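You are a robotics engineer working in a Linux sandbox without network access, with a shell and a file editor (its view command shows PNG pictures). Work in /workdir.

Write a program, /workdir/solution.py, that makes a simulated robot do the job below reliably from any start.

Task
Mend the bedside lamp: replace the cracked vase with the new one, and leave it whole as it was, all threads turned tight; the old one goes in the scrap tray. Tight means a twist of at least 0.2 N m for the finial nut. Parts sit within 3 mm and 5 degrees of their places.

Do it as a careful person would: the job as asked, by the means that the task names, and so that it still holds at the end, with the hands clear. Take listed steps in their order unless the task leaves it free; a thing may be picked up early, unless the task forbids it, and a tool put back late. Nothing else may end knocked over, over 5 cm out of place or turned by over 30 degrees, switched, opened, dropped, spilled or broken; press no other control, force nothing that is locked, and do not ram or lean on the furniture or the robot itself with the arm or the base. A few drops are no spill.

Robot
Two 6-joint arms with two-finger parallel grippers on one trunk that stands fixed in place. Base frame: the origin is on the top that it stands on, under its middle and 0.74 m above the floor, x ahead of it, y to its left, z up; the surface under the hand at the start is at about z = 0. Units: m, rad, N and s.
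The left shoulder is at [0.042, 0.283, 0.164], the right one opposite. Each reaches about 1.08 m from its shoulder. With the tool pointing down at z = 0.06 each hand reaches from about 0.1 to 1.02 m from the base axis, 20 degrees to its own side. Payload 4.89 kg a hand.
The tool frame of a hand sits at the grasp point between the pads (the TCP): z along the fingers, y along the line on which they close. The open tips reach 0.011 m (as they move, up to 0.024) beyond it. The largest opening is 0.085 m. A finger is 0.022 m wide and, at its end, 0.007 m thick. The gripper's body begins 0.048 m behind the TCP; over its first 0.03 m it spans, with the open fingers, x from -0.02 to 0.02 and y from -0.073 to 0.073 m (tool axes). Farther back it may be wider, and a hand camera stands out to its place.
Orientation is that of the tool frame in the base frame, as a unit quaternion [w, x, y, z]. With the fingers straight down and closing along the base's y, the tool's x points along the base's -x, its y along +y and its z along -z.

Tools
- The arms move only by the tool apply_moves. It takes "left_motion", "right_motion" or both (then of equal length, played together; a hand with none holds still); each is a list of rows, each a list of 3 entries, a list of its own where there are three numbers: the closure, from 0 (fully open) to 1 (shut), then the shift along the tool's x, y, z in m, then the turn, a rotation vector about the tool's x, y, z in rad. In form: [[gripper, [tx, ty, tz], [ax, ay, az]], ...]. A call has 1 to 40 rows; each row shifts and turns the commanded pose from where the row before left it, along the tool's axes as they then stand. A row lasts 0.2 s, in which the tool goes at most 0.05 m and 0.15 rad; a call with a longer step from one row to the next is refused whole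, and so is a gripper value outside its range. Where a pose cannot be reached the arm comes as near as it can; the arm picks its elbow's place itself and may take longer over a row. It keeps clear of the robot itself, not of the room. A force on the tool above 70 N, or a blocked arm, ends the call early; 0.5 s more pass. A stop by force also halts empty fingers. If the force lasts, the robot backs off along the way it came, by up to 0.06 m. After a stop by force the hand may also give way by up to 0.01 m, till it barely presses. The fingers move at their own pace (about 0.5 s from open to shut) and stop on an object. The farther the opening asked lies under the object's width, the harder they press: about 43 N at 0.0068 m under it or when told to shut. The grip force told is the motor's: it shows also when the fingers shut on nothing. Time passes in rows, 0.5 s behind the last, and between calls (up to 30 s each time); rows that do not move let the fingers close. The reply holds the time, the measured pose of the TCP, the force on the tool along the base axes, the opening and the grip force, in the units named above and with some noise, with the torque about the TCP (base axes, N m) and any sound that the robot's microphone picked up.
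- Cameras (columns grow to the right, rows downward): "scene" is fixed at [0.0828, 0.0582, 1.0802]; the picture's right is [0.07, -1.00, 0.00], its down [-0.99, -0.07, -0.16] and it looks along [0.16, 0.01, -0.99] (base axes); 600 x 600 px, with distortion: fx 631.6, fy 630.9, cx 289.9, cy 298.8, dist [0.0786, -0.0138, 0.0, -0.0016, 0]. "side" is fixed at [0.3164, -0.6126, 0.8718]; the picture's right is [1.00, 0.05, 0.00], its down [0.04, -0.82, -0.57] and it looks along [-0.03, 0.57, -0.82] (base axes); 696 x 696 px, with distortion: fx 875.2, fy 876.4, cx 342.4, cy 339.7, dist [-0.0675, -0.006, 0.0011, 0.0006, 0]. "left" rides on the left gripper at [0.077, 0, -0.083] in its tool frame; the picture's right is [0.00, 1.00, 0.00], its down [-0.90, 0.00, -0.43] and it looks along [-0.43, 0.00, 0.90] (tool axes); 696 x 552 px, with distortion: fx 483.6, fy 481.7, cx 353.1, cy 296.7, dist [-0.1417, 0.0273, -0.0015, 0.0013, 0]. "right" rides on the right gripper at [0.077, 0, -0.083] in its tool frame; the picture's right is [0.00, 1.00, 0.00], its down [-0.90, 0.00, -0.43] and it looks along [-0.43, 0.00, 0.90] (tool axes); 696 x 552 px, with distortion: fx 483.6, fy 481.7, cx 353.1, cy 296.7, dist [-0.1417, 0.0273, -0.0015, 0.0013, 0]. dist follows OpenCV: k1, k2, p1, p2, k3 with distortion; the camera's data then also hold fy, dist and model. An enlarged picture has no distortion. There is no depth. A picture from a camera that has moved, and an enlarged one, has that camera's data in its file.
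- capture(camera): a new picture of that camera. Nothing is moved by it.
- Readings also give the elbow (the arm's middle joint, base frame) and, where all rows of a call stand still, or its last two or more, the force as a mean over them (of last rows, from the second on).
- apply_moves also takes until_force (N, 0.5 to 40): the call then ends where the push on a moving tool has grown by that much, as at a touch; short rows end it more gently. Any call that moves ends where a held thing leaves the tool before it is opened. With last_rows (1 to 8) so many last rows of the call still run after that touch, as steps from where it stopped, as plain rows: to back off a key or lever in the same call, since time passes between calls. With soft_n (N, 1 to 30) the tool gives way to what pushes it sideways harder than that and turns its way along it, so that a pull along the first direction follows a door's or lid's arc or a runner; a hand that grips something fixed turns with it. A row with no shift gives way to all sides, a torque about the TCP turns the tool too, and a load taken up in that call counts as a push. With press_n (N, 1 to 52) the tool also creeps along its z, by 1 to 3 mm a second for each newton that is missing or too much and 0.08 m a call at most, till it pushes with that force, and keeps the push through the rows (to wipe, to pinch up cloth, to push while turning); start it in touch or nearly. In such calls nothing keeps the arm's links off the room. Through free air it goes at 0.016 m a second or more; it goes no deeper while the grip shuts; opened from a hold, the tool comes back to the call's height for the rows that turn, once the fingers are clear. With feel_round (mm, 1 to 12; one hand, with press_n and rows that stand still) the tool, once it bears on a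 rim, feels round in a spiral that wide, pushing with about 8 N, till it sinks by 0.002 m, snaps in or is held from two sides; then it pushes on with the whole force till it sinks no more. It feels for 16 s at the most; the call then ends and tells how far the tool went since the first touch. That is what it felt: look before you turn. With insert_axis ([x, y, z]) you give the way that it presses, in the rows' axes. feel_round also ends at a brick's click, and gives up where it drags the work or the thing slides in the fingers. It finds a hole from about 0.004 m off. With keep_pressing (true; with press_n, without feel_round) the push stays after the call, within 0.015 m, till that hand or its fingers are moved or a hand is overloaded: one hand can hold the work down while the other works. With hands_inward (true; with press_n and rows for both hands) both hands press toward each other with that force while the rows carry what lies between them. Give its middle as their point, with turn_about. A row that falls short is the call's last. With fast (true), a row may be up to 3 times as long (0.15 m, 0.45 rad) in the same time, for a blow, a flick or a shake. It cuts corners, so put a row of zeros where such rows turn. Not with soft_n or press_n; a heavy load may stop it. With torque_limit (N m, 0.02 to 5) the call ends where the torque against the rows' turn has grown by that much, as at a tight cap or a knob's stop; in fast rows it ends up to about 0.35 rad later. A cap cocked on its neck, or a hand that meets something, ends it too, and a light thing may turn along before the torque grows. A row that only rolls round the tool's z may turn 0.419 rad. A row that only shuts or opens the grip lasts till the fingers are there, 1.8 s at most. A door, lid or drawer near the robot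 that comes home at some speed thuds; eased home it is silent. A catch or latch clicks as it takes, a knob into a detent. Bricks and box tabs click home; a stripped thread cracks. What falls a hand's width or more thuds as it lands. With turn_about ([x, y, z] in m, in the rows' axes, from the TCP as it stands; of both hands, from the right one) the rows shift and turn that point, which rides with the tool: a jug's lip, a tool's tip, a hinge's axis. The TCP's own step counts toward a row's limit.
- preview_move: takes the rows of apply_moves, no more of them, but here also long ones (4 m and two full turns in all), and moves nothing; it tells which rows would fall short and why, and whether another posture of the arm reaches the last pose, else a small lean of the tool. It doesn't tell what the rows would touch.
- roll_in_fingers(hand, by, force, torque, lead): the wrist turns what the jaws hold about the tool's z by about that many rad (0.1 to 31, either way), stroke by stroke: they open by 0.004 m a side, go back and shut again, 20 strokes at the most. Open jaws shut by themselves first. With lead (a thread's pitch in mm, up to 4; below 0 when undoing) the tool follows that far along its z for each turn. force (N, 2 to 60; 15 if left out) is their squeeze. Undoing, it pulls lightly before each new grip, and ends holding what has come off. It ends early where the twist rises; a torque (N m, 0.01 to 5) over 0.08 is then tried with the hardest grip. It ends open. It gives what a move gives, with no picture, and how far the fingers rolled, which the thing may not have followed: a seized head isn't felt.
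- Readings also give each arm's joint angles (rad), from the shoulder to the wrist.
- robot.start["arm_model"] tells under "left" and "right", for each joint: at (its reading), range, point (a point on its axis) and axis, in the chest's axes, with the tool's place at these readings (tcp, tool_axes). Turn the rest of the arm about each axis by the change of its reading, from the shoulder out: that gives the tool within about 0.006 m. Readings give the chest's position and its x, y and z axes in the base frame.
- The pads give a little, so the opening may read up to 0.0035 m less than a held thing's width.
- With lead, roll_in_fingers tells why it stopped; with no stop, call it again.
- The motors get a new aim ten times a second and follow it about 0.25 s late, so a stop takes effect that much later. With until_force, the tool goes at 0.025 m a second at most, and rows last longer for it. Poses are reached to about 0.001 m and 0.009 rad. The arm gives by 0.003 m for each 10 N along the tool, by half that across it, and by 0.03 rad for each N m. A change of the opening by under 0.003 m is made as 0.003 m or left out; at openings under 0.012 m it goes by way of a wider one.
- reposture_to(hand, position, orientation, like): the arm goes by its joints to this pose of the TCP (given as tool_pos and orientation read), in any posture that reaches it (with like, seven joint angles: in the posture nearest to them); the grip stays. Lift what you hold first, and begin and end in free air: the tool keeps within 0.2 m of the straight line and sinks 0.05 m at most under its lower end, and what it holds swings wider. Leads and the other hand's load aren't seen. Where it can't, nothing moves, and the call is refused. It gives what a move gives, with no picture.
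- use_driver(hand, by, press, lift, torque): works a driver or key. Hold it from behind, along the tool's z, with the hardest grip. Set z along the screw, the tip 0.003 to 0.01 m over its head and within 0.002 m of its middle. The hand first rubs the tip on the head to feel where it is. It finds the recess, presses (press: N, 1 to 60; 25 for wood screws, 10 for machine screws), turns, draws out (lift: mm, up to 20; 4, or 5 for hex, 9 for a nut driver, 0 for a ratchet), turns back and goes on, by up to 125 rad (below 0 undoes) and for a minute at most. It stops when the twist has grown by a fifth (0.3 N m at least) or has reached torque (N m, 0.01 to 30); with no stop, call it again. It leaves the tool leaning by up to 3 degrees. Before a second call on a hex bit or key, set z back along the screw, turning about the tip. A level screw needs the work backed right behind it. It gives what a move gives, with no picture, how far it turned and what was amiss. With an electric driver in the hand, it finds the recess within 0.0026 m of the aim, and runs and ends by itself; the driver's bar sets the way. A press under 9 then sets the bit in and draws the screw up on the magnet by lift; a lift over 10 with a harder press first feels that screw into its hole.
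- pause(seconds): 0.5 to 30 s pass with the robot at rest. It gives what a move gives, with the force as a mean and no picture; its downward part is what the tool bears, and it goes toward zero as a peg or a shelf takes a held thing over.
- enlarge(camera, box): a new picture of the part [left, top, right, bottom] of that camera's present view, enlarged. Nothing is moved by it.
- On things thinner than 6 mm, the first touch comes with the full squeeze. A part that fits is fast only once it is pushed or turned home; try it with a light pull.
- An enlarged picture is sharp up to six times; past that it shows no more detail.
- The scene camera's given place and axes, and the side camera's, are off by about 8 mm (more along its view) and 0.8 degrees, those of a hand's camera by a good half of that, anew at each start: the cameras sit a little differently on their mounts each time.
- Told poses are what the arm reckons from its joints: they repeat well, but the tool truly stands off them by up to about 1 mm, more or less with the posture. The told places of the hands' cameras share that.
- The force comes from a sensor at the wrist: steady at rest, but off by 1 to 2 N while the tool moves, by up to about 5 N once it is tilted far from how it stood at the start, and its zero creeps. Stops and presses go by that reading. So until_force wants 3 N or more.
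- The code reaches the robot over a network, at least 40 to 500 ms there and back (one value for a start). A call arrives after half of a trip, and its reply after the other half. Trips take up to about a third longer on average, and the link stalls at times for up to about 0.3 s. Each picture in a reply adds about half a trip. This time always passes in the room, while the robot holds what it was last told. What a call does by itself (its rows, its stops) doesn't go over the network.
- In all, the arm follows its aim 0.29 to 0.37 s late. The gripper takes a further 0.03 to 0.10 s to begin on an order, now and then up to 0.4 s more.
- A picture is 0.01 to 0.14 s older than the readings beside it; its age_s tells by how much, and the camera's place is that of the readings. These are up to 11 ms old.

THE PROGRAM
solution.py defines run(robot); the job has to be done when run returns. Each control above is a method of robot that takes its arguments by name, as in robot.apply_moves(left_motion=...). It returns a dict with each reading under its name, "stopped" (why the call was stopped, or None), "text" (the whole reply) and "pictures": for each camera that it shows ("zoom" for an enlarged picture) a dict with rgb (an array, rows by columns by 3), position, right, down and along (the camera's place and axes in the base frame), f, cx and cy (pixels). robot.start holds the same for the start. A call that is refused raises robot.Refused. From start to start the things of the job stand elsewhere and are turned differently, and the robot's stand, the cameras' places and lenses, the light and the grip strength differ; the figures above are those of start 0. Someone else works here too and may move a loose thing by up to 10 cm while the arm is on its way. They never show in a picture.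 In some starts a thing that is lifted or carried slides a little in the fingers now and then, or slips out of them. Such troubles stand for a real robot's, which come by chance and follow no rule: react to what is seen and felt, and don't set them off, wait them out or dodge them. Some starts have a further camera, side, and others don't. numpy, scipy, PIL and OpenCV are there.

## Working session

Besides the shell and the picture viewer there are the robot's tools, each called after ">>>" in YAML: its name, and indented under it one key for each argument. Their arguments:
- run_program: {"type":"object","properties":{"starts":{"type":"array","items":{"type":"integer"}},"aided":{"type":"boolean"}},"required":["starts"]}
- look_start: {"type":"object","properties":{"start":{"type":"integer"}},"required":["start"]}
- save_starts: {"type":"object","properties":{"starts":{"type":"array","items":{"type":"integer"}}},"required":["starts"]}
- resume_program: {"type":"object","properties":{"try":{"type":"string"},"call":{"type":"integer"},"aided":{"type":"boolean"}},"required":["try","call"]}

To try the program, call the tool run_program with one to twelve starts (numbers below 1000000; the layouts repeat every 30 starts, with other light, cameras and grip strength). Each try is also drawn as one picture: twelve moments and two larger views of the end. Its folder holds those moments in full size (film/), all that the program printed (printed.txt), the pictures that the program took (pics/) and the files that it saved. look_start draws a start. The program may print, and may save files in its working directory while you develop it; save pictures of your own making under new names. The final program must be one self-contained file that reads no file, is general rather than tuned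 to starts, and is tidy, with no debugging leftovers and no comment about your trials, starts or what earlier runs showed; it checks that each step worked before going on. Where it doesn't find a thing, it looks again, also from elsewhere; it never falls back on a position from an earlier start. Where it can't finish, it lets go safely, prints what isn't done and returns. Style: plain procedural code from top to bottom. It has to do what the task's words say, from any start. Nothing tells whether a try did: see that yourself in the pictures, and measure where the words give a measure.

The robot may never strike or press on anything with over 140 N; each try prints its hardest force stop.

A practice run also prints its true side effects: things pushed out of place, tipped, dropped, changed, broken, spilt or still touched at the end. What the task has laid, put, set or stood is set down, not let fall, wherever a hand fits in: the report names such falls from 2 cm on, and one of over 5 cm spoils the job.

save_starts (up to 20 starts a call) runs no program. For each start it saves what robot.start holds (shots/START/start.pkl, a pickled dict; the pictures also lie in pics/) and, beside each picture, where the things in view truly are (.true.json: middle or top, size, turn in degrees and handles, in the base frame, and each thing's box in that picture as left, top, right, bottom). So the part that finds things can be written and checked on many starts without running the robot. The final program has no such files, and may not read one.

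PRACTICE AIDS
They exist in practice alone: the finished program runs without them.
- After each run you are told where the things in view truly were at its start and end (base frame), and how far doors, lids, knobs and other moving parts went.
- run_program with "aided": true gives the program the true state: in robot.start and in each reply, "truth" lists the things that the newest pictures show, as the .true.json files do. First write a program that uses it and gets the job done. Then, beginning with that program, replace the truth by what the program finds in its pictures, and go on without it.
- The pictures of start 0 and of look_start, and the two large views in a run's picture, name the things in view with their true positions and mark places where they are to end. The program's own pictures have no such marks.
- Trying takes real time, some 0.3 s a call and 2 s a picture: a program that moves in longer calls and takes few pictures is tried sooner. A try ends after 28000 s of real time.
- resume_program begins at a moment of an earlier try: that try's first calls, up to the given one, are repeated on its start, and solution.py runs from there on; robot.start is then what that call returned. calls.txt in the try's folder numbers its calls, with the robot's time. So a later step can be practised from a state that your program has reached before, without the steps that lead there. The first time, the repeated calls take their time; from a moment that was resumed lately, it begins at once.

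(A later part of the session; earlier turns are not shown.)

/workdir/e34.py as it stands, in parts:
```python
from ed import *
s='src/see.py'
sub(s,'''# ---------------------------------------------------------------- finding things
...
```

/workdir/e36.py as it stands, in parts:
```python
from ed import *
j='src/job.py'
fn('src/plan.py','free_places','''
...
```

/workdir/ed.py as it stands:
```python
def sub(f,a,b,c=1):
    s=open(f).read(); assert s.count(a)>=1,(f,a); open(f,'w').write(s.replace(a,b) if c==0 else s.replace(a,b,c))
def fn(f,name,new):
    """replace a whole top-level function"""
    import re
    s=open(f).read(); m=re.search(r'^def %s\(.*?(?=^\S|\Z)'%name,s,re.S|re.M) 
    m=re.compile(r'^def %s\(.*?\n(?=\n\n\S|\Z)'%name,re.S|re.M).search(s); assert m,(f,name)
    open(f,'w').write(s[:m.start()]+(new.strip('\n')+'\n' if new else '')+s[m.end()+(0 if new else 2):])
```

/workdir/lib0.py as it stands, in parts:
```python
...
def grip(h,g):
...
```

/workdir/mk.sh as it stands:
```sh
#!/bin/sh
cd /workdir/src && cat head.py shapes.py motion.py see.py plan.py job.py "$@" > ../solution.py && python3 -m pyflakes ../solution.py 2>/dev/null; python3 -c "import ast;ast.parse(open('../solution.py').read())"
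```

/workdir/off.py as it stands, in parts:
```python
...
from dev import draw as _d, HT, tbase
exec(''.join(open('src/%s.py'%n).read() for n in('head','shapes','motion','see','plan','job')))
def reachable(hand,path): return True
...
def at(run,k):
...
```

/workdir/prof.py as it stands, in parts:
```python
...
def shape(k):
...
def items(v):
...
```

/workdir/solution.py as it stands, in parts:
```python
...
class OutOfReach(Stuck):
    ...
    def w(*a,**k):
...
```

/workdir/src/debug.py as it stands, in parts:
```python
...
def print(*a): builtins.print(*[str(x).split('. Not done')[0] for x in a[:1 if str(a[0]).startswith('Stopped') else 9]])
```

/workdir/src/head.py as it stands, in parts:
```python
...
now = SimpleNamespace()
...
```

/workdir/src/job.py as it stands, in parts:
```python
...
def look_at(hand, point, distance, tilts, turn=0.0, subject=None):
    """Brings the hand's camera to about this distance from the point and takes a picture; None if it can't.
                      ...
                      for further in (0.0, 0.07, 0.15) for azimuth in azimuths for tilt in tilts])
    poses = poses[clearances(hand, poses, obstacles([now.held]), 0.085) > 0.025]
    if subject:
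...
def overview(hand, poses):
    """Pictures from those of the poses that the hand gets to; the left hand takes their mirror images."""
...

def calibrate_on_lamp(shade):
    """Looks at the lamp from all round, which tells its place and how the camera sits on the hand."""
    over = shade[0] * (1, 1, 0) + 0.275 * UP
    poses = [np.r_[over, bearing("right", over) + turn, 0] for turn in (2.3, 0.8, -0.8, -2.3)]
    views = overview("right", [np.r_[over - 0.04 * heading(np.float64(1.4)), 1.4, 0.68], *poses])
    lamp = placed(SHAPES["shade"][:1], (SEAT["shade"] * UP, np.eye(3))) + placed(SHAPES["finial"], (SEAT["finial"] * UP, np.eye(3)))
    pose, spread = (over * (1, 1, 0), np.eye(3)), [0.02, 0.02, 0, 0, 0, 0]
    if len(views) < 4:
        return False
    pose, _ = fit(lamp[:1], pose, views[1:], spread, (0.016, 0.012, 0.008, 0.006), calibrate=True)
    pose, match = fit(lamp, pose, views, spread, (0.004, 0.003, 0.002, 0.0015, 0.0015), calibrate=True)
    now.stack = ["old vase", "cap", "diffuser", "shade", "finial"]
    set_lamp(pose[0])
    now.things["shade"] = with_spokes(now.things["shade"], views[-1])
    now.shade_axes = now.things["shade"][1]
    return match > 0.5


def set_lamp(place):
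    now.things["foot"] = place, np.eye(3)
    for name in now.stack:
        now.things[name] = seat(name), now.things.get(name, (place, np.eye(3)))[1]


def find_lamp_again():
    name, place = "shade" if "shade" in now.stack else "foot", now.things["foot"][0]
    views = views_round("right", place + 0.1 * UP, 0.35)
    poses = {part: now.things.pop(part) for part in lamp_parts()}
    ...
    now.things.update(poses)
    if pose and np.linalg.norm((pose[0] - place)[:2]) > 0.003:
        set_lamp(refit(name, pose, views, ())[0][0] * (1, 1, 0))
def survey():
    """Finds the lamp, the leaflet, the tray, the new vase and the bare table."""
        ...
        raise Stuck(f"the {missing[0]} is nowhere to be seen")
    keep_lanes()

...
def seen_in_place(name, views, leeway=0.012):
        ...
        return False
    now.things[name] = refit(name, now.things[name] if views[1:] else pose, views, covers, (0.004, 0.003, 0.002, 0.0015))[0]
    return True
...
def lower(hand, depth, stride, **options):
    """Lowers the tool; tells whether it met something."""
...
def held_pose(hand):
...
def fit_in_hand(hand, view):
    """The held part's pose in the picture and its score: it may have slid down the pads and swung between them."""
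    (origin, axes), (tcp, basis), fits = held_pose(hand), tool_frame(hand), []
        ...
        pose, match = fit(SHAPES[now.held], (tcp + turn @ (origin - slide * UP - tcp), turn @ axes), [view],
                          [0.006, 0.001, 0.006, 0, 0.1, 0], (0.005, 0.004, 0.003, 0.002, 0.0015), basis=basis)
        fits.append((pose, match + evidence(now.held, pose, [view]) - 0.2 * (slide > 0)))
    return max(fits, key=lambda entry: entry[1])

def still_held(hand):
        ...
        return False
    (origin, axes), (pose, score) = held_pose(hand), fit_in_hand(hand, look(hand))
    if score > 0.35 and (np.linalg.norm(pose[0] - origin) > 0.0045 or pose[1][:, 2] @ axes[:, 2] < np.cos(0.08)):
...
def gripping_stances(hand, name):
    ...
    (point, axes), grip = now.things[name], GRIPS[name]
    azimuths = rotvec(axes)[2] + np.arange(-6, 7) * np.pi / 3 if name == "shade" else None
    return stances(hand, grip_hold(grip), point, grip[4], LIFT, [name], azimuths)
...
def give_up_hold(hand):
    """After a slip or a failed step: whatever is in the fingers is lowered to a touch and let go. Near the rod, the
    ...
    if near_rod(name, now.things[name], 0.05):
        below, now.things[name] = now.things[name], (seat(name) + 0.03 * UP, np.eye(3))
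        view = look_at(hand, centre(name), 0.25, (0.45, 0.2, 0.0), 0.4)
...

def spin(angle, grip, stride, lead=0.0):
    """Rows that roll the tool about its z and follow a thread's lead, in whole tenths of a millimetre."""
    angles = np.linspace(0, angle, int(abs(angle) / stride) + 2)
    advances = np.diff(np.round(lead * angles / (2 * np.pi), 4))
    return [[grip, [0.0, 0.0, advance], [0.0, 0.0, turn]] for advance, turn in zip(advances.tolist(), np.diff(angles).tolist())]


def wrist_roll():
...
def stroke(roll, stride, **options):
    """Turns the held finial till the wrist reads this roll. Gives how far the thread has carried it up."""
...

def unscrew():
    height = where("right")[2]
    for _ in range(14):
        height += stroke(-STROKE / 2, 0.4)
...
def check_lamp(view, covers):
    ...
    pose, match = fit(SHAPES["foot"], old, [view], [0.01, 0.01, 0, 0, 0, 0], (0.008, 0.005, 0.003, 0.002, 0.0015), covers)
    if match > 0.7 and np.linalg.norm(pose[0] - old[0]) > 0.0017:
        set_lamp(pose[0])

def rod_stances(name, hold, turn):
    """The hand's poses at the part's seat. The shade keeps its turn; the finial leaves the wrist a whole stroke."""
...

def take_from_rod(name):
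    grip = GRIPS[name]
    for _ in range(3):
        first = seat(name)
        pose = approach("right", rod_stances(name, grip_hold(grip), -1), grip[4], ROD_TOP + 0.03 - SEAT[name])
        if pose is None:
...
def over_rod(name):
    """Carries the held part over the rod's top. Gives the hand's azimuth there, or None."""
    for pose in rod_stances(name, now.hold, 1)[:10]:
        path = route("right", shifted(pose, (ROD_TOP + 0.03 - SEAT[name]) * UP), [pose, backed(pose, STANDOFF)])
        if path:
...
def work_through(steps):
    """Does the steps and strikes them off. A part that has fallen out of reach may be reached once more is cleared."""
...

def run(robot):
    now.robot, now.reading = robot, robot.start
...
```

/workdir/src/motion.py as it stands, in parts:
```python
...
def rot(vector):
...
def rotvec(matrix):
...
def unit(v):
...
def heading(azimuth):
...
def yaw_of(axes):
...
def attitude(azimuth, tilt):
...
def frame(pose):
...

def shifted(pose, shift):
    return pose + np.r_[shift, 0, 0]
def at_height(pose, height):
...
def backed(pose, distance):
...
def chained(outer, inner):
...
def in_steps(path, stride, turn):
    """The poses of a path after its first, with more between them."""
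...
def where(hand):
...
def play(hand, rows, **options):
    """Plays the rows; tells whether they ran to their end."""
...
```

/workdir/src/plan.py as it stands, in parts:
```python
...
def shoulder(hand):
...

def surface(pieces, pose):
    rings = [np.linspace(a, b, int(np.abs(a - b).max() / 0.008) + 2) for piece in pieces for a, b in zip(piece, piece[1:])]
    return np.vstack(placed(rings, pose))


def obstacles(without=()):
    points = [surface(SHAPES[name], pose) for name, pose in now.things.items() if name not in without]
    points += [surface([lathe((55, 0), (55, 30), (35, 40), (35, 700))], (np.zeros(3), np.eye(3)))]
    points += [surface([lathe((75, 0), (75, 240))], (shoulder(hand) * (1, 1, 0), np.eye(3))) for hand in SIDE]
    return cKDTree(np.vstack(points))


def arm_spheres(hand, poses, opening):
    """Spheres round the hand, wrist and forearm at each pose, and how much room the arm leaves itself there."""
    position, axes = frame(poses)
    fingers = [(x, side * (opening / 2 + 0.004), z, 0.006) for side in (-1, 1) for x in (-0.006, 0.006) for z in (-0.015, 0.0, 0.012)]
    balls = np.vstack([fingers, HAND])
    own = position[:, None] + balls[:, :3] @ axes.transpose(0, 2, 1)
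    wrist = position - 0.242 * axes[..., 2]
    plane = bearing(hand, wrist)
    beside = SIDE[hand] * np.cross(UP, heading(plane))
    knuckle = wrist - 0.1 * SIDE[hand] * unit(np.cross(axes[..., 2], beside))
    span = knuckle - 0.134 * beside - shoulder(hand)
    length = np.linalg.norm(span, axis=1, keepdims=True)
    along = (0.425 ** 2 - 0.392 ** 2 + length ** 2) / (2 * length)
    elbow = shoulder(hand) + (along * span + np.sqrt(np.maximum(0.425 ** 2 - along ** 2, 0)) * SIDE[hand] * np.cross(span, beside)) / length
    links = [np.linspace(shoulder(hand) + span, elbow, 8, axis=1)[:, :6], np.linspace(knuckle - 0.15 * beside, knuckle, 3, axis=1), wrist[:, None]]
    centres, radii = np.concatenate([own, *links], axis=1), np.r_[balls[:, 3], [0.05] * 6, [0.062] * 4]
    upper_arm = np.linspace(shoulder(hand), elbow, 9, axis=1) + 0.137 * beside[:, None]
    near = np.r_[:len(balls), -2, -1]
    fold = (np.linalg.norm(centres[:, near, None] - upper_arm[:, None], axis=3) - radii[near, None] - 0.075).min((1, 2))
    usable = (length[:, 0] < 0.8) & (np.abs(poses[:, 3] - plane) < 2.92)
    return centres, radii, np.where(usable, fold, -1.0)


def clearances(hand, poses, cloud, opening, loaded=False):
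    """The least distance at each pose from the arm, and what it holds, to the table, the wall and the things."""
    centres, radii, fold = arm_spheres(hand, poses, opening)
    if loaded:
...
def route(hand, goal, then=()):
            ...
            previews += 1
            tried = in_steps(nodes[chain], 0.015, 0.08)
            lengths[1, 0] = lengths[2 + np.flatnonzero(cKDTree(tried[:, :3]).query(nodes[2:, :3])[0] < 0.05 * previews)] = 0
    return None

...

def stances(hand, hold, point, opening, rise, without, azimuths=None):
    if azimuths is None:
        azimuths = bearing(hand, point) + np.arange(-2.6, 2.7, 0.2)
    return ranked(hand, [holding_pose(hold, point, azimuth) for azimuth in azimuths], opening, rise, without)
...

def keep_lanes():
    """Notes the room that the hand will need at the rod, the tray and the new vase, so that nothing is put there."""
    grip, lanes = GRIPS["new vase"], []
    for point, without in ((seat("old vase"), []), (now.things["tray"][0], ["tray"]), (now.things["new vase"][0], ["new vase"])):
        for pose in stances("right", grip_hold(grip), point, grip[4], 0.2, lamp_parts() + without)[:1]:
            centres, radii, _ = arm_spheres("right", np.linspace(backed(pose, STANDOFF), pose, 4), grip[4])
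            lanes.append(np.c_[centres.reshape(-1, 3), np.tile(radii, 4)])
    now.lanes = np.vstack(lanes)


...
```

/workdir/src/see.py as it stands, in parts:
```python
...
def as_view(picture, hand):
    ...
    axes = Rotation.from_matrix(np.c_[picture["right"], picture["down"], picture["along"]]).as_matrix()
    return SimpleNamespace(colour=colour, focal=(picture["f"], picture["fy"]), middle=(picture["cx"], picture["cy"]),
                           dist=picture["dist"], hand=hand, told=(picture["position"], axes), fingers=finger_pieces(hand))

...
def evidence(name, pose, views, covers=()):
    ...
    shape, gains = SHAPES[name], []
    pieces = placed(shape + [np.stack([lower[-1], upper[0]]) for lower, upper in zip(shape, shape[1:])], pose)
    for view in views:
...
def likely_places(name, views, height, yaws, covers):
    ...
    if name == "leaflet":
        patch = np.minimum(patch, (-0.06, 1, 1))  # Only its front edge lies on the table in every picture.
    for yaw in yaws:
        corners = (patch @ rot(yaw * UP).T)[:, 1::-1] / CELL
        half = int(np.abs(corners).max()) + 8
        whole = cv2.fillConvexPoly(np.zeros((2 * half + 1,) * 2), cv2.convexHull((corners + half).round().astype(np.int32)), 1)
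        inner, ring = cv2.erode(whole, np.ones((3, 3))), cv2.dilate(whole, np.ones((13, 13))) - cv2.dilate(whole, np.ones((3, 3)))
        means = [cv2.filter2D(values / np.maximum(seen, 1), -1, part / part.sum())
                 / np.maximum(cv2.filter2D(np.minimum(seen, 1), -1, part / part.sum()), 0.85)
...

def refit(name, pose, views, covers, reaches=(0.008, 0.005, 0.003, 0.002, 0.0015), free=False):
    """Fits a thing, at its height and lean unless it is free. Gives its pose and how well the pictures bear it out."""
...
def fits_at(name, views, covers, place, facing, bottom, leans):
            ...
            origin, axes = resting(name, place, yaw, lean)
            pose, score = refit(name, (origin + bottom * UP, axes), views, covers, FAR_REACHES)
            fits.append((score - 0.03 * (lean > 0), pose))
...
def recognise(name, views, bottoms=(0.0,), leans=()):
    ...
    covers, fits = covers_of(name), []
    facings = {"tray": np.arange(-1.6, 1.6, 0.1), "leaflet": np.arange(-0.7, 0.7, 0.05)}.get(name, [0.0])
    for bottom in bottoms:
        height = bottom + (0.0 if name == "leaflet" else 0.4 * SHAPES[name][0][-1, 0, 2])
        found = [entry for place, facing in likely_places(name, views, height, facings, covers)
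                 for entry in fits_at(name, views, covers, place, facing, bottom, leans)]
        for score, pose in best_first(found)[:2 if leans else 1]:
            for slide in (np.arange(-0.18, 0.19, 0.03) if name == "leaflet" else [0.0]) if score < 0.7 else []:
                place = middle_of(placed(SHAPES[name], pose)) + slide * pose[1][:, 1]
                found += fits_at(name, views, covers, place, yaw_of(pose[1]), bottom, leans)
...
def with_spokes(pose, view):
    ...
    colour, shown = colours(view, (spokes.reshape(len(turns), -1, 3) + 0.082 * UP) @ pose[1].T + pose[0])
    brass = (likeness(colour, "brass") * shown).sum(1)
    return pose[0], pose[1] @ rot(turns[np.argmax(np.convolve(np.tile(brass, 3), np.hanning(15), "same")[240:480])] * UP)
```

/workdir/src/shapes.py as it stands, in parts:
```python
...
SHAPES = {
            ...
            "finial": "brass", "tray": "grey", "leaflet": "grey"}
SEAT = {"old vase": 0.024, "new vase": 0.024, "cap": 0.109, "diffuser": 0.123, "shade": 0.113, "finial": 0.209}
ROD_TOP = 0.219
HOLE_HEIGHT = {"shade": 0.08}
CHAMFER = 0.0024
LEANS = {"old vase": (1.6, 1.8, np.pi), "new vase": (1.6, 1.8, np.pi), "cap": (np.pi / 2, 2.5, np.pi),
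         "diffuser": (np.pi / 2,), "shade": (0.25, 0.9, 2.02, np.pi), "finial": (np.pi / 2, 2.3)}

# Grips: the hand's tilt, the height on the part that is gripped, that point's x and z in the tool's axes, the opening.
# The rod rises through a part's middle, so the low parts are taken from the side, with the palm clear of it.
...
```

```bash
cd /workdir && cat > t6.py <<'E'
from off import *
import re
res=[]
for run in sorted(glob.glob('runs/024_*')+glob.glob('runs/023_*')):
    L=open(run+'/log.txt').read().split('\n'); cur=''; out=[]
    for i,l in enumerate(L):
        if '> ' in l[:14]: cur=l.split('> ')[1]
        m=re.search(r' view(\d+) #',l)
        if not m: continue
        k=int(m.group(1)); part=cur.split(' ',1)[-1]
        if part in('new vase','old vase','cap','diffuser') and ((cur.startswith('take_from_rod') and 'approach' in L[i-1]) or (cur.startswith('thread') and 'still_held' in L[i-1] and 'likeliest_shift ()' in L[i+1])):
            v=at(run[5:],k); cov=pieces_of(now.stack)+(placed(SHAPES[part],held_pose('right')) if now.held else [])
            old=now.things['foot']
            pose,match=fit(SHAPES["foot"], old, [v], [0.01, 0.01, 0, 0, 0, 0], (0.008, 0.005, 0.003, 0.002, 0.0015), cov)
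            out.append('%.1f/%.2f'%(np.linalg.norm(pose[0]-old[0])*1000,match))
    print(run[5:],*out)
E
OMP_NUM_THREADS=1 python3 t6.py
```

```text
023_start10 0.2/0.88 0.1/0.83 0.9/0.73 1.2/0.88 1.5/0.91 1.3/0.92
023_start11 0.5/0.90 0.3/0.90 0.2/0.87 0.2/0.81 0.9/0.95 0.6/0.95 0.7/0.96
023_start12 0.6/0.86 0.3/0.92 0.3/0.76 0.8/0.99 1.1/0.93 0.9/1.00
023_start13 0.2/0.84 0.2/0.87 0.1/0.77 1.0/0.92 0.7/0.96 0.1/0.98
023_start14 0.8/0.74 0.5/0.79 0.5/0.68 1.9/0.87 1.1/0.88 0.9/0.87
023_start15 0.2/0.77 0.4/0.84 0.3/0.73 0.3/0.99 0.1/0.93 0.3/0.99
023_start16 0.2/0.86 0.4/0.91 0.6/0.77 1.3/1.00 0.2/0.90 1.5/0.97
023_start17 0.2/0.92 0.3/0.86 0.1/0.79
023_start18 0.5/0.70 0.3/0.80 1.2/0.67 1.3/0.82 0.8/0.76 1.1/0.86
023_start19 0.1/0.75 0.5/0.83 0.2/0.60 1.4/0.85 1.5/0.86 0.8/0.87 1.6/0.99
024_start17 0.1/0.90 0.1/0.87 0.2/0.81 0.5/0.95 0.2/0.97 0.2/0.95
024_start20 0.9/0.87 0.6/0.84 0.3/0.74 1.3/0.89 1.3/0.92 0.4/0.97
024_start21 0.1/0.89 0.2/0.88 0.6/0.77 0.9/0.90 0.7/0.92 1.3/0.99
024_start22 1.6/0.77 0.9/0.62 0.6/0.68 0.8/0.91 1.8/0.61 0.4/0.89
024_start23 1.0/0.88 0.3/0.90 0.6/0.73 1.3/0.86 1.4/0.90 1.1/0.97
024_start24 0.5/0.78 0.1/0.84 0.2/0.70 1.0/0.89 0.2/0.89 1.0/0.95
024_start25 0.1/0.85 0.2/0.87 0.7/0.73 1.3/0.89 0.6/0.91 2.1/1.00
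024_start26 0.4/0.84 0.3/0.85 0.2/0.70 1.3/0.93 0.6/0.92 0.5/0.95
024_start27 0.5/0.78 0.2/0.80 0.1/0.70 0.9/0.86 0.5/0.93 0.9/1.00
024_start28 0.3/0.91 0.6/0.87 0.3/0.78 0.2/0.89 0.3/0.98 0.8/0.96
024_start29 0.5/0.94 0.3/0.90 0.5/0.77 1.1/0.90 0.5/0.94 1.2/1.00
```

```bash
cd /workdir && python3 - <<'E'
from ed import *
sub('src/job.py','> 0.0017:','> 0.003:')
E
cat > src/head.py <<'E'
"""Mends the bedside lamp.

The right hand unscrews the finial, lifts the shade, the diffuser and the cap off the rod, stands the cracked vase in
the scrap tray, and builds the lamp up again round the new vase. Things are found by fitting their shapes to the hand
camera's pictures. The left hand only fetches a fallen part that the right one can't get at. Units: m, rad, N.
"""
from types import SimpleNamespace

import cv2
import numpy as np
from scipy.sparse.csgraph import dijkstra
from scipy.spatial import cKDTree
from scipy.spatial.transform import Rotation

UP = np.array([0.0, 0.0, 1.0])
STILL = [0.0, 0.0, 0.0]
SIDE = {"right": 1, "left": -1}

TIGHT = 0.2             # the twist asked for on the finial, N m
PITCH = 0.0015          # of the finial's thread
STROKE = 5.6            # the wrist's roll from one grip on the finial to the next
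GIVE = 0.0003           # of the arm along the tool, per newton
STANDOFF = 0.08         # from a grip, back along the fingers
LIFT = 0.045            # of a part over the table
TILTS = (-1.25, 0.72)   # the hand's range of tilt near the table
CELL = 0.004            # of the table's chart

# How far from a shape's outline to search for an edge, round by round.
FAR = (0.018, 0.014, 0.01, 0.006, 0.003)
NEAR = (0.008, 0.005, 0.003, 0.002, 0.0015)
FINE = (0.004, 0.003, 0.002, 0.0015)

# Poses from which the right hand's camera overlooks the table: the first choice, and others for a second look.
VANTAGES = [[(0.46, -0.36, 0.48, 0.0, -0.4), (0.36, -0.1, 0.5, 0.0, -0.4), (0.24, 0.16, 0.44, 1.2, -0.1)],
            [(0.2, 0.05, 0.45, 2.2, 0.0), (0.33, 0.1, 0.45, 0.6, 0.0), (0.42, -0.25, 0.42, 1.2, -0.2),
             (0.45, -0.3, 0.45, -1.8, 0.0)]]

# What is known at present; see begin().
now = SimpleNamespace()
E
python3 - <<'E'
from ed import *
sub('src/see.py','FAR_REACHES','FAR',0)
sub('src/see.py','reaches=(0.008, 0.005, 0.003, 0.002, 0.0015)','reaches=NEAR')
sub('src/job.py','(0.008, 0.005, 0.003, 0.002, 0.0015)','NEAR',0)
sub('src/job.py','(0.004, 0.003, 0.002, 0.0015, 0.0015)','(*FINE, 0.0015)')
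sub('src/job.py','(0.005, 0.004, 0.003, 0.002, 0.0015)','(0.005, *FINE)')
sub('src/job.py','(0.004, 0.003, 0.002, 0.0015)','FINE',0)
E
./mk.sh; awk 'length>120{print FILENAME":"FNR": "length}' src/head.py src/shapes.py src/motion.py src/see.py src/plan.py src/job.py | wc -l;  awk 'length>120{print FILENAME":"FNR": "$0}' src/head.py src/shapes.py src/motion.py src/see.py src/plan.py src/job.py
```

```text
28
src/see.py:34:                            dist=picture["dist"], hand=hand, told=(picture["position"], axes), fingers=finger_pieces(hand))
src/see.py:231:         whole = cv2.fillConvexPoly(np.zeros((2 * half + 1,) * 2), cv2.convexHull((corners + half).round().astype(np.int32)), 1)
src/see.py:232:         inner, ring = cv2.erode(whole, np.ones((3, 3))), cv2.dilate(whole, np.ones((13, 13))) - cv2.dilate(whole, np.ones((3, 3)))
src/see.py:344:     return pose[0], pose[1] @ rot(turns[np.argmax(np.convolve(np.tile(brass, 3), np.hanning(15), "same")[240:480])] * UP)
src/plan.py:16:     rings = [np.linspace(a, b, int(np.abs(a - b).max() / 0.008) + 2) for piece in pieces for a, b in zip(piece, piece[1:])]
src/plan.py:30:     fingers = [(x, side * (opening / 2 + 0.004), z, 0.006) for side in (-1, 1) for x in (-0.006, 0.006) for z in (-0.015, 0.0, 0.012)]
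src/plan.py:40:     elbow = shoulder(hand) + (along * span + np.sqrt(np.maximum(0.425 ** 2 - along ** 2, 0)) * SIDE[hand] * np.cross(span, beside)) / length
src/plan.py:41:     links = [np.linspace(shoulder(hand) + span, elbow, 8, axis=1)[:, :6], np.linspace(knuckle - 0.15 * beside, knuckle, 3, axis=1), wrist[:, None]]
src/plan.py:58:     gaps = [centres[..., 2] + 0.012 * (radii < 0.007), now.wall - centres[..., 0], cloud.query(centres, distance_upper_bound=0.1)[0]]
src/plan.py:99:             lengths[1, 0] = lengths[2 + np.flatnonzero(cKDTree(tried[:, :3]).query(nodes[2:, :3])[0] < 0.05 * previews)] = 0
src/plan.py:136:     axes = attitude(np.float64(0), tilts[np.argmin(np.abs(leans - (0 if stands else np.pi / 2)) + 0.02 * np.abs(tilts))])
src/plan.py:150:             choices.append((abs(pose[3] - natural) + 0.5 * abs(pose[4]) - 60 * min(room, 0.025) - 15 * min(fold, 0.09), pose))
src/plan.py:209:     for point, without in ((seat("old vase"), []), (now.things["tray"][0], ["tray"]), (now.things["new vase"][0], ["new vase"])):
src/job.py:17:     azimuths = bearing(hand, point) + 0.3 * SIDE[hand] + turn + np.array([0, 0.6, -0.6, 1.2, -1.2, 1.8, -1.8, 2.4, -2.4])
src/job.py:18:     poses = np.array([np.r_[point - attitude(azimuth, np.float64(tilt)) @ (EYE + (distance + further) * GAZE), azimuth, tilt]
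src/job.py:69:     lamp = placed(SHAPES["shade"][:1], (SEAT["shade"] * UP, np.eye(3))) + placed(SHAPES["finial"], (SEAT["finial"] * UP, np.eye(3)))
src/job.py:123:     pose, match = fit(SHAPES[name], (seat(name), np.eye(3)), [view], [0.001, 0.001, 0.01, 0, 0, 0], (0.008, 0.006, 0.004, 0.002))
src/job.py:170:         views = overview(hand, poses) if poses else [view for view in [look_at(hand, place, 0.45, (-0.3, 0.0), 0.9)] if view]
src/job.py:201:     for slide, swing in [(0.0, 0.0)] + [(slide, swing) for slide in np.arange(0.007, 0.04, 0.007) for swing in (0.0, 0.2, -0.2)]:
src/job.py:323:             poses = [pose for pose in poses if loose_stances("right", name, chained(frame(pose), now.hold), grip[4], 0.3)]
src/job.py:354:     """Restages a fallen or awkwardly placed part, with the left hand if the right one can't; tells whether it stands."""
src/job.py:441:     return [[grip, [0.0, 0.0, advance], [0.0, 0.0, turn]] for advance, turn in zip(advances.tolist(), np.diff(angles).tolist())]
src/job.py:452:     play("right", [[loose, [0.0, 0.0, float(where("right")[2] - height)], STILL], [loose, STILL, STILL], [1.0, STILL, STILL]])
src/job.py:505:                                                 np.arange(-3, 4) * 2 * np.pi / 3 - rotvec(attitude(np.float64(0), np.float64(0)) @ hold[1])[2])
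src/job.py:506:     return stances("right", hold, seat(name), GRIPS[name][4], ROD_TOP + 0.03 - SEAT[name], lamp_parts() + [name], azimuths)
src/job.py:623:     """Turns slowly, with fresh grips. Tells whether the finial then stands still under well over the twist asked for."""
src/job.py:702:     steps = [("finial", set_aside), ("shade", set_aside), ("diffuser", set_aside), ("cap", set_aside), ("old vase", scrap),
src/job.py:709:         print(f"Stopped: {trouble}. Not done:", ", ".join(f"{step.__name__.replace('_', ' ')} the {name}" for name, step in steps))
```

```bash
cd /workdir && python3 - <<'E'
from ed import *
import re
for f in ('shapes','motion','see','plan','job'):
    p='src/%s.py'%f; s=open(p).read()
    s=re.sub(r'np\.float64\(([\w.]+)\)',lambda m:{'0':'0.0'}.get(m.group(1),m.group(1)),s)
    s=s.replace('(np.zeros(3), np.eye(3))','ORIGIN')
    open(p,'w').write(s)
sub('src/head.py','STILL =','ORIGIN = (np.zeros(3), np.eye(3))\nSTILL =')
sub('src/motion.py','def shifted(pose, shift):','def standing(point):\n    return point, np.eye(3)\n\n\ndef shifted(pose, shift):')

# ---- shapes
sub('src/shapes.py','''SEAT = {"old vase"''','''
# The heights of the parts' bottoms on the lamp, and of the mouth of the shade's hole over its bottom.
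SEAT = {"old vase"''')
sub('src/shapes.py','''ROD_TOP = 0.219
HOLE_HEIGHT = {"shade": 0.08}
CHAMFER = 0.0024
LEANS''','''HOLE_HEIGHT = {"shade": 0.08}
ROD_TOP = 0.219
CHAMFER = 0.0024

# The leans at which a part can come to rest when it falls over.
LEANS''')

# ---- see
sub('src/see.py','''    return SimpleNamespace(colour=colour, focal=(picture["f"], picture["fy"]), middle=(picture["cx"], picture["cy"]),
                           dist=picture["dist"], hand=hand, told=(picture["position"], axes), fingers=finger_pieces(hand))''',
'''    return SimpleNamespace(colour=colour, hand=hand, told=(picture["position"], axes), fingers=finger_pieces(hand),
                           focal=(picture["f"], picture["fy"]), middle=(picture["cx"], picture["cy"]),
                           dist=picture["dist"])''')
sub('src/see.py','''        patch = np.minimum(patch, (-0.06, 1, 1))  # Only its front edge lies on the table in every picture.
    for yaw in yaws:
        corners = (patch @ rot(yaw * UP).T)[:, 1::-1] / CELL
        half = int(np.abs(corners).max()) + 8
        whole = cv2.fillConvexPoly(np.zeros((2 * half + 1,) * 2), cv2.convexHull((corners + half).round().astype(np.int32)), 1)
        inner, ring = cv2.erode(whole, np.ones((3, 3))), cv2.dilate(whole, np.ones((13, 13))) - cv2.dilate(whole, np.ones((3, 3)))
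''','''        patch = np.minimum(patch, (-0.06, 1, 1))  # It stands like a tent, so only its front strip is near the table.
    for yaw in yaws:
        corners = (patch @ rot(yaw * UP).T)[:, 1::-1] / CELL
        half = int(np.abs(corners).max()) + 8
        hull = cv2.convexHull((corners + half).round().astype(np.int32))
        whole = cv2.fillConvexPoly(np.zeros((2 * half + 1,) * 2), hull, 1)
        inner = cv2.erode(whole, np.ones((3, 3)))
        ring = cv2.dilate(whole, np.ones((13, 13))) - cv2.dilate(whole, np.ones((3, 3)))
''')
sub('src/see.py','''    brass = (likeness(colour, "brass") * shown).sum(1)
    return pose[0], pose[1] @ rot(turns[np.argmax(np.convolve(np.tile(brass, 3), np.hanning(15), "same")[240:480])] * UP)''',
'''    brass = convolve1d((likeness(colour, "brass") * shown).sum(1), np.hanning(15), mode="wrap")
    return pose[0], pose[1] @ rot(turns[np.argmax(brass)] * UP)''')
sub('src/head.py','from scipy.sparse','from scipy.ndimage import convolve1d\nfrom scipy.sparse')
sub('src/see.py','''        for score, pose in best_first(found)[:2 if leans else 1]:
            for slide in (np.arange(-0.18, 0.19, 0.03) if name == "leaflet" else [0.0]) if score < 0.7 else []:
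''','''        for score, pose in best_first(found)[:2 if leans else 1]:
            for slide in slides if score < 0.7 else []:
''')
sub('src/see.py','''.get(name, [0.0])
    for bottom in bottoms:''','''.get(name, [0.0])
    slides = np.arange(-0.18, 0.19, 0.03) if name == "leaflet" else [0.0]
    for bottom in bottoms:''')

# ---- plan
fn('src/plan.py','surface','''
def surface(pieces, pose):
    """Points all over the sides of the pieces."""
    pairs = [pair for piece in pieces for pair in zip(piece, piece[1:])]
    return np.vstack(placed([np.linspace(a, b, int(np.abs(a - b).max() / 0.008) + 2) for a, b in pairs], pose))
''')
fn('src/plan.py','obstacles','''
def obstacles(without=()):
    """A tree of points on the things, on the robot's middle post and on the arms' bases."""
    points = [surface(SHAPES[name], pose) for name, pose in now.things.items() if name not in without]
    points += [surface([lathe((55, 0), (55, 30), (35, 40), (35, 700))], ORIGIN)]
    points += [surface([lathe((75, 0), (75, 240))], standing(shoulder(hand) * (1, 1, 0))) for hand in SIDE]
    return cKDTree(np.vstack(points))
''')
fn('src/plan.py','arm_spheres','''
def arm_spheres(hand, poses, opening):
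    """Spheres round the hand, wrist and forearm at each pose, and how much room the arm leaves itself there."""
    position, axes = frame(poses)
    fingers = [(x, side * (opening / 2 + 0.004), z, 0.006)
               for side in (-1, 1) for x in (-0.006, 0.006) for z in (-0.015, 0.0, 0.012)]
    balls = np.vstack([fingers, HAND])
    wrist = position - 0.242 * axes[..., 2]
    plane = bearing(hand, wrist)
    beside = SIDE[hand] * np.cross(UP, heading(plane))
    knuckle = wrist - 0.1 * SIDE[hand] * unit(np.cross(axes[..., 2], beside))
    span = knuckle - 0.134 * beside - shoulder(hand)
    length = np.linalg.norm(span, axis=1, keepdims=True)
    along = (0.425 ** 2 - 0.392 ** 2 + length ** 2) / (2 * length)
    across = np.sqrt(np.maximum(0.425 ** 2 - along ** 2, 0))
    elbow = shoulder(hand) + (along * span + across * SIDE[hand] * np.cross(span, beside)) / length
    centres = np.concatenate([position[:, None] + balls[:, :3] @ axes.transpose(0, 2, 1),
                              np.linspace(shoulder(hand) + span, elbow, 8, axis=1)[:, :6],
                              np.linspace(knuckle - 0.15 * beside, knuckle, 3, axis=1), wrist[:, None]], axis=1)
    radii = np.r_[balls[:, 3], [0.05] * 6, [0.062] * 4]
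    upper_arm = np.linspace(shoulder(hand), elbow, 9, axis=1) + 0.137 * beside[:, None]
    near = np.r_[:len(balls), -2, -1]
    fold = np.linalg.norm(centres[:, near, None] - upper_arm[:, None], axis=3) - radii[near, None] - 0.075
    usable = (length[:, 0] < 0.8) & (np.abs(poses[:, 3] - plane) < 2.92)
    return centres, radii, np.where(usable, fold.min((1, 2)), -1.0)
''')
sub('src/plan.py','''    gaps = [centres[..., 2] + 0.012 * (radii < 0.007), now.wall - centres[..., 0], cloud.query(centres, distance_upper_bound=0.1)[0]]
''','''    fingertips = radii < 0.007
    gaps = [centres[..., 2] + 0.012 * fingertips, now.wall - centres[..., 0],
            cloud.query(centres, distance_upper_bound=0.1)[0]]
''')
sub('src/plan.py','''            tried = in_steps(nodes[chain], 0.015, 0.08)
            lengths[1, 0] = lengths[2 + np.flatnonzero(cKDTree(tried[:, :3]).query(nodes[2:, :3])[0] < 0.05 * previews)] = 0
''','''            tried = cKDTree(in_steps(nodes[chain], 0.015, 0.08)[:, :3])
            lengths[1, 0] = lengths[2 + np.flatnonzero(tried.query(nodes[2:, :3])[0] < 0.05 * previews)] = 0
''')
sub('src/plan.py','''    axes = attitude(0.0, tilts[np.argmin(np.abs(leans - (0 if stands else np.pi / 2)) + 0.02 * np.abs(tilts))])
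''','''    wanted = 0 if stands else np.pi / 2
    axes = attitude(0.0, tilts[np.argmin(np.abs(leans - wanted) + 0.02 * np.abs(tilts))])
''')
sub('src/plan.py','''            choices.append((abs(pose[3] - natural) + 0.5 * abs(pose[4]) - 60 * min(room, 0.025) - 15 * min(fold, 0.09), pose))
    return [pose for _, pose in sorted(choices, key=lambda choice: choice[0])]
''','''            merit = 60 * min(room, 0.025) + 15 * min(fold, 0.09) - abs(pose[3] - natural) - 0.5 * abs(pose[4])
            choices.append((merit, pose))
    return [pose for _, pose in best_first(choices)]
''')
sub('src/plan.py','''def stances(hand, hold, point, opening, rise, without, azimuths=None):
''','''def stances(hand, hold, point, opening, rise, without, azimuths=None):
    """The hand's poses at which a part in this hold stands on the point, the best first."""
''')
fn('src/plan.py','keep_lanes','''
def keep_lanes():
    """Notes the room that the hand will need at the rod, the tray and the new vase, so that nothing is put there."""
    grip, now.lanes = GRIPS["new vase"], np.zeros((0, 4))
    for name in ("old vase", "tray", "new vase"):
        for pose in stances("right", grip_hold(grip), now.things[name][0], grip[4], 0.2, lamp_parts() + [name])[:1]:
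            centres, radii, _ = arm_spheres("right", np.linspace(backed(pose, STANDOFF), pose, 4), grip[4])
            now.lanes = np.vstack([now.lanes, np.c_[centres.reshape(-1, 3), np.tile(radii, 4)]])
''')

# ---- job
sub('src/job.py','''    azimuths = bearing(hand, point) + 0.3 * SIDE[hand] + turn + np.array([0, 0.6, -0.6, 1.2, -1.2, 1.8, -1.8, 2.4, -2.4])
    poses = np.array([np.r_[point - attitude(azimuth, tilt) @ (EYE + (distance + further) * GAZE), azimuth, tilt]
''','''    azimuths = bearing(hand, point) + 0.3 * SIDE[hand] + turn + 0.6 * np.array([0, 1, -1, 2, -2, 3, -3, 4, -4])
    poses = np.array([np.r_[point - attitude(azimuth, tilt) @ (EYE + (distance + further) * GAZE), azimuth, tilt]
''')
fn('src/job.py','calibrate_on_lamp','''
def calibrate_on_lamp(shade):
    """Looks at the lamp from all round, which tells its place and how the camera sits on the hand."""
    place, spread = shade[0] * (1, 1, 0), [0.02, 0.02, 0, 0, 0, 0]
    over = place + 0.275 * UP
    poses = [np.r_[over, bearing("right", over) + turn, 0] for turn in (2.3, 0.8, -0.8, -2.3)]
    views = overview("right", [np.r_[over - 0.04 * heading(1.4), 1.4, 0.68], *poses])
    if len(views) < 4:
        return False
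    lamp = [SHAPES[name][0].reshape(-1, 3) + SEAT[name] * UP for name in ("shade", "finial")]
    pose, _ = fit(lamp[:1], standing(place), views[1:], spread, (0.016, 0.012, 0.008, 0.006), calibrate=True)
    pose, match = fit(lamp, pose, views, spread, (*FINE, 0.0015), calibrate=True)
    now.stack = ["old vase", "cap", "diffuser", "shade", "finial"]
    set_lamp(pose[0])
    now.things["shade"] = with_spokes(now.things["shade"], views[-1])
    now.shade_axes = now.things["shade"][1]
    return match > 0.5
''')
fn('src/job.py','set_lamp','''
def set_lamp(place):
    now.things["foot"] = standing(place)
    for name in now.stack:
        now.things[name] = seat(name), now.things.get(name, ORIGIN)[1]
''')
sub('src/job.py','''    pose, match = fit(SHAPES[name], (seat(name), np.eye(3)), [view], [0.001, 0.001, 0.01, 0, 0, 0], (0.008, 0.006, 0.004, 0.002))
''','''    spread = [0.001, 0.001, 0.01, 0, 0, 0]
    pose, match = fit(SHAPES[name], standing(seat(name)), [view], spread, (0.008, 0.006, 0.004, 0.002))
''')
sub('src/job.py','''        views = overview(hand, poses) if poses else [view for view in [look_at(hand, place, 0.45, (-0.3, 0.0), 0.9)] if view]
        pose = views and recognise_loose(name, views)
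''','''        views = overview(hand, poses) if poses else [look_at(hand, place, 0.45, (-0.3, 0.0), 0.9)]
        pose = any(views) and recognise_loose(name, views)
''')
sub('src/job.py','''    for slide, swing in [(0.0, 0.0)] + [(slide, swing) for slide in np.arange(0.007, 0.04, 0.007) for swing in (0.0, 0.2, -0.2)]:
''','''    slips = [(slide, swing) for slide in np.arange(0.007, 0.04, 0.007) for swing in (0.0, 0.2, -0.2)]
    for slide, swing in [(0.0, 0.0), *slips]:
''')
sub('src/job.py','''        fits.append((pose, match + evidence(now.held, pose, [view]) - 0.2 * (slide > 0)))
    return max(fits, key=lambda entry: entry[1])''','''        fits.append((match + evidence(now.held, pose, [view]) - 0.2 * (slide > 0), pose))
    return best_first(fits)[0]''')
sub('src/job.py',"The held part's pose in the picture and its score: it may","The score and pose of the held part in the picture: it may")
sub('src/job.py','(origin, axes), (pose, score) = held_pose','(origin, axes), (score, pose) = held_pose')
sub('src/job.py','''            poses = [pose for pose in poses if loose_stances("right", name, chained(frame(pose), now.hold), grip[4], 0.3)]
''','''            poses = [pose for pose in poses
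                     if loose_stances("right", name, chained(frame(pose), now.hold), grip[4], 0.3)]
''')
sub('src/job.py','"""Restages a fallen or awkwardly placed part, with the left hand if the right one can\'t; tells whether it stands."""','"""Restages a fallen or hemmed-in part, with the left hand if the right one can\'t; tells whether it stands."""')
fn('src/job.py','spin','''
def spin(angle, grip, stride, lead=0.0):
    """Rows that roll the tool about its z and follow a thread's lead, in whole tenths of a millimetre."""
    angles = np.linspace(0, angle, int(abs(angle) / stride) + 2)
    steps = np.diff([np.round(lead * angles / (2 * np.pi), 4), angles]).T.tolist()
    return [[grip, [0.0, 0.0, advance], [0.0, 0.0, turn]] for advance, turn in steps]
''')
sub('src/job.py','''    play("right", [[loose, [0.0, 0.0, float(where("right")[2] - height)], STILL], [loose, STILL, STILL], [1.0, STILL, STILL]])
''','''    descent = [0.0, 0.0, float(where("right")[2] - height)]
    play("right", [[loose, descent, STILL], [loose, STILL, STILL], [1.0, STILL, STILL]])
''')
fn('src/job.py','rod_stances','''
def rod_stances(name, hold, putting_on):
    """The hand's poses at the part's seat. The finial leaves the wrist a whole stroke. The shade is taken between its
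    spokes and put back as it was turned."""
    azimuths = None
    if name == "finial":
        azimuths = [bearing("right", seat(name)) + (STROKE if putting_on else -STROKE) / 2]
    elif name == "shade" and putting_on:
        azimuths = yaw_of(now.shade_axes) - yaw_of(attitude(0.0, 0.0) @ hold[1]) + np.arange(-3, 4) * 2 * np.pi / 3
    elif name == "shade":
        azimuths = yaw_of(now.shade_axes) + np.arange(-6, 7) * np.pi / 3
    return stances("right", hold, seat(name), GRIPS[name][4], rise_off_rod(name), lamp_parts() + [name], azimuths)
''')
sub('src/job.py','def rod_stances(','def rise_off_rod(name):\n    return ROD_TOP + 0.03 - SEAT[name]\n\n\ndef rod_stances(')
sub('src/job.py','rod_stances(name, grip_hold(grip), -1), grip[4], ROD_TOP + 0.03 - SEAT[name])','rod_stances(name, grip_hold(grip), False), grip[4], rise_off_rod(name))')
sub('src/job.py','rod_stances(name, now.hold, 1)','rod_stances(name, now.hold, True)')
sub('src/job.py','shifted(pose, (ROD_TOP + 0.03 - SEAT[name]) * UP)','shifted(pose, rise_off_rod(name) * UP)')
sub('src/job.py','azimuths = rotvec(axes)[2] + np.arange','azimuths = yaw_of(axes) + np.arange')
sub('src/job.py','"""Turns slowly, with fresh grips. Tells whether the finial then stands still under well over the twist asked for."""','"""Turns slowly, with fresh grips; tells whether the finial then stands still under well over the twist asked."""')
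sub('src/job.py','(seat(name) + 0.03 * UP, np.eye(3))','standing(seat(name) + 0.03 * UP)')
sub('src/job.py','''def take_from_rod(name):
''','''def take_from_rod(name):
    """Takes hold of the topmost part on the lamp. If it isn't there, it is looked for on the table."""
''')
sub('src/job.py','''def unscrew():
''','''def unscrew():
    """Undoes the held finial stroke by stroke till it lifts off."""
''')
sub('src/job.py','''def find_lamp_again():
''','''def find_lamp_again():
    """Looks for the lamp from two sides and follows it if it has shifted."""
''')
s=open('src/job.py').read()
i=s.index('def run(robot):')
s=s[:i]+'''def begin(robot):
    now.robot, now.reading = robot, robot.start
    now.grip = dict.fromkeys(SIDE, 0.0)                    # each hand's last closure
    now.mount = {hand: np.zeros(6) for hand in SIDE}       # how each hand's camera sits off its told place
    now.green = {}                                         # the table's colour in each hand's camera
    now.things, now.stack = {}, []                         # the poses of things; the parts on the rod, lowest first
    now.held, now.hold, now.slid = None, None, False       # the held part, its pose in the tool's axes, whether it slid
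    now.bare, now.table = np.zeros((2, *cells(0).shape[:2]), np.uint8)
    now.wall = cells(0)[..., 0].max()


def stand_clear():
    """Sets down whatever is still held and raises the working hand."""
    for hand in SIDE:
        if now.held and now.grip[hand] == 1.0:
            give_up_hold(hand)
    travel("right", at_height(where("right"), 0.38))


def run(robot):
    begin(robot)
    steps = [("finial", set_aside), ("shade", set_aside), ("diffuser", set_aside), ("cap", set_aside),
             ("old vase", scrap),
             ("new vase", thread), ("cap", thread), ("diffuser", thread), ("shade", thread), ("finial", screw_on)]
    try:
        survey()
        work_through(steps)
        print("The lamp is mended and the cracked vase is in the scrap tray.")
    except (Stuck, robot.Refused) as trouble:
        undone = [f"{deliver.__name__.replace('_', ' ')} the {name}" for name, deliver in steps]
        print(f"Stopped: {trouble}. Not done: {', '.join(undone)}.")
    stand_clear()
'''
open('src/job.py','w').write(s)
E
./mk.sh; awk 'length>120{print FILENAME":"FNR": "$0}' src/head.py src/shapes.py src/motion.py src/see.py src/plan.py src/job.py; grep -n "np.eye(3)\|float64" solution.py
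cat > chk.py <<'E'
import ast,builtins,sys
src=open('solution.py').read(); t=ast.parse(src)
top=set(dir(builtins))
for n in t.body:
    if isinstance(n,(ast.FunctionDef,ast.ClassDef)): top.add(n.name)
    elif isinstance(n,(ast.Import,ast.ImportFrom)): top|={(a.asname or a.name).split('.')[0] for a in n.names}
    else: top|={x.id for x in ast.walk(n) if isinstance(x,ast.Name) and isinstance(x.ctx,ast.Store)}
used={x.id for x in ast.walk(t) if isinstance(x,ast.Name) and isinstance(x.ctx,ast.Load)}
print('unused top:',sorted(top-set(dir(builtins))-used))
for n in t.body:
    if isinstance(n,ast.FunctionDef):
        loc={x.id for x in ast.walk(n) if isinstance(x,ast.Name) and isinstance(x.ctx,ast.Store)}|{x.arg for x in ast.walk(n) if isinstance(x,ast.arg)}|{x.name for x in ast.walk(n) if isinstance(x,ast.ExceptHandler)}
        ld={x.id for x in ast.walk(n) if isinstance(x,ast.Name) and isinstance(x.ctx,ast.Load)}
        if ld-loc-top: print(n.name,'undefined',ld-loc-top)
        if loc-ld-{'_'}: print(n.name,'unused',loc-ld-{'_'})
        sh=loc&(top-set(dir(builtins)))
        if sh: print(n.name,'shadows',sh)
E
python3 chk.py
```

```text
17:ORIGIN = (np.zeros(3), np.eye(3))
140:    return point, np.eye(3)
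374:def fit(pieces, pose, views, spread, reaches, covers=(), calibrate=False, basis=np.eye(3)):
960:    now.things[name] = seat(name) + rise * UP, now.shade_axes if name == "shade" else np.eye(3)
unused top: ['run']
evidence shadows {'lower'}
work_through unused {None}
```

```bash
cd /workdir && python3 - <<'E'
from ed import *
sub('src/see.py','[np.stack([lower[-1], upper[0]]) for lower, upper in zip(shape, shape[1:])]','[np.stack([under[-1], over[0]]) for under, over in zip(shape, shape[1:])]')
E
./mk.sh debug.py
```

```text
(no output)
```

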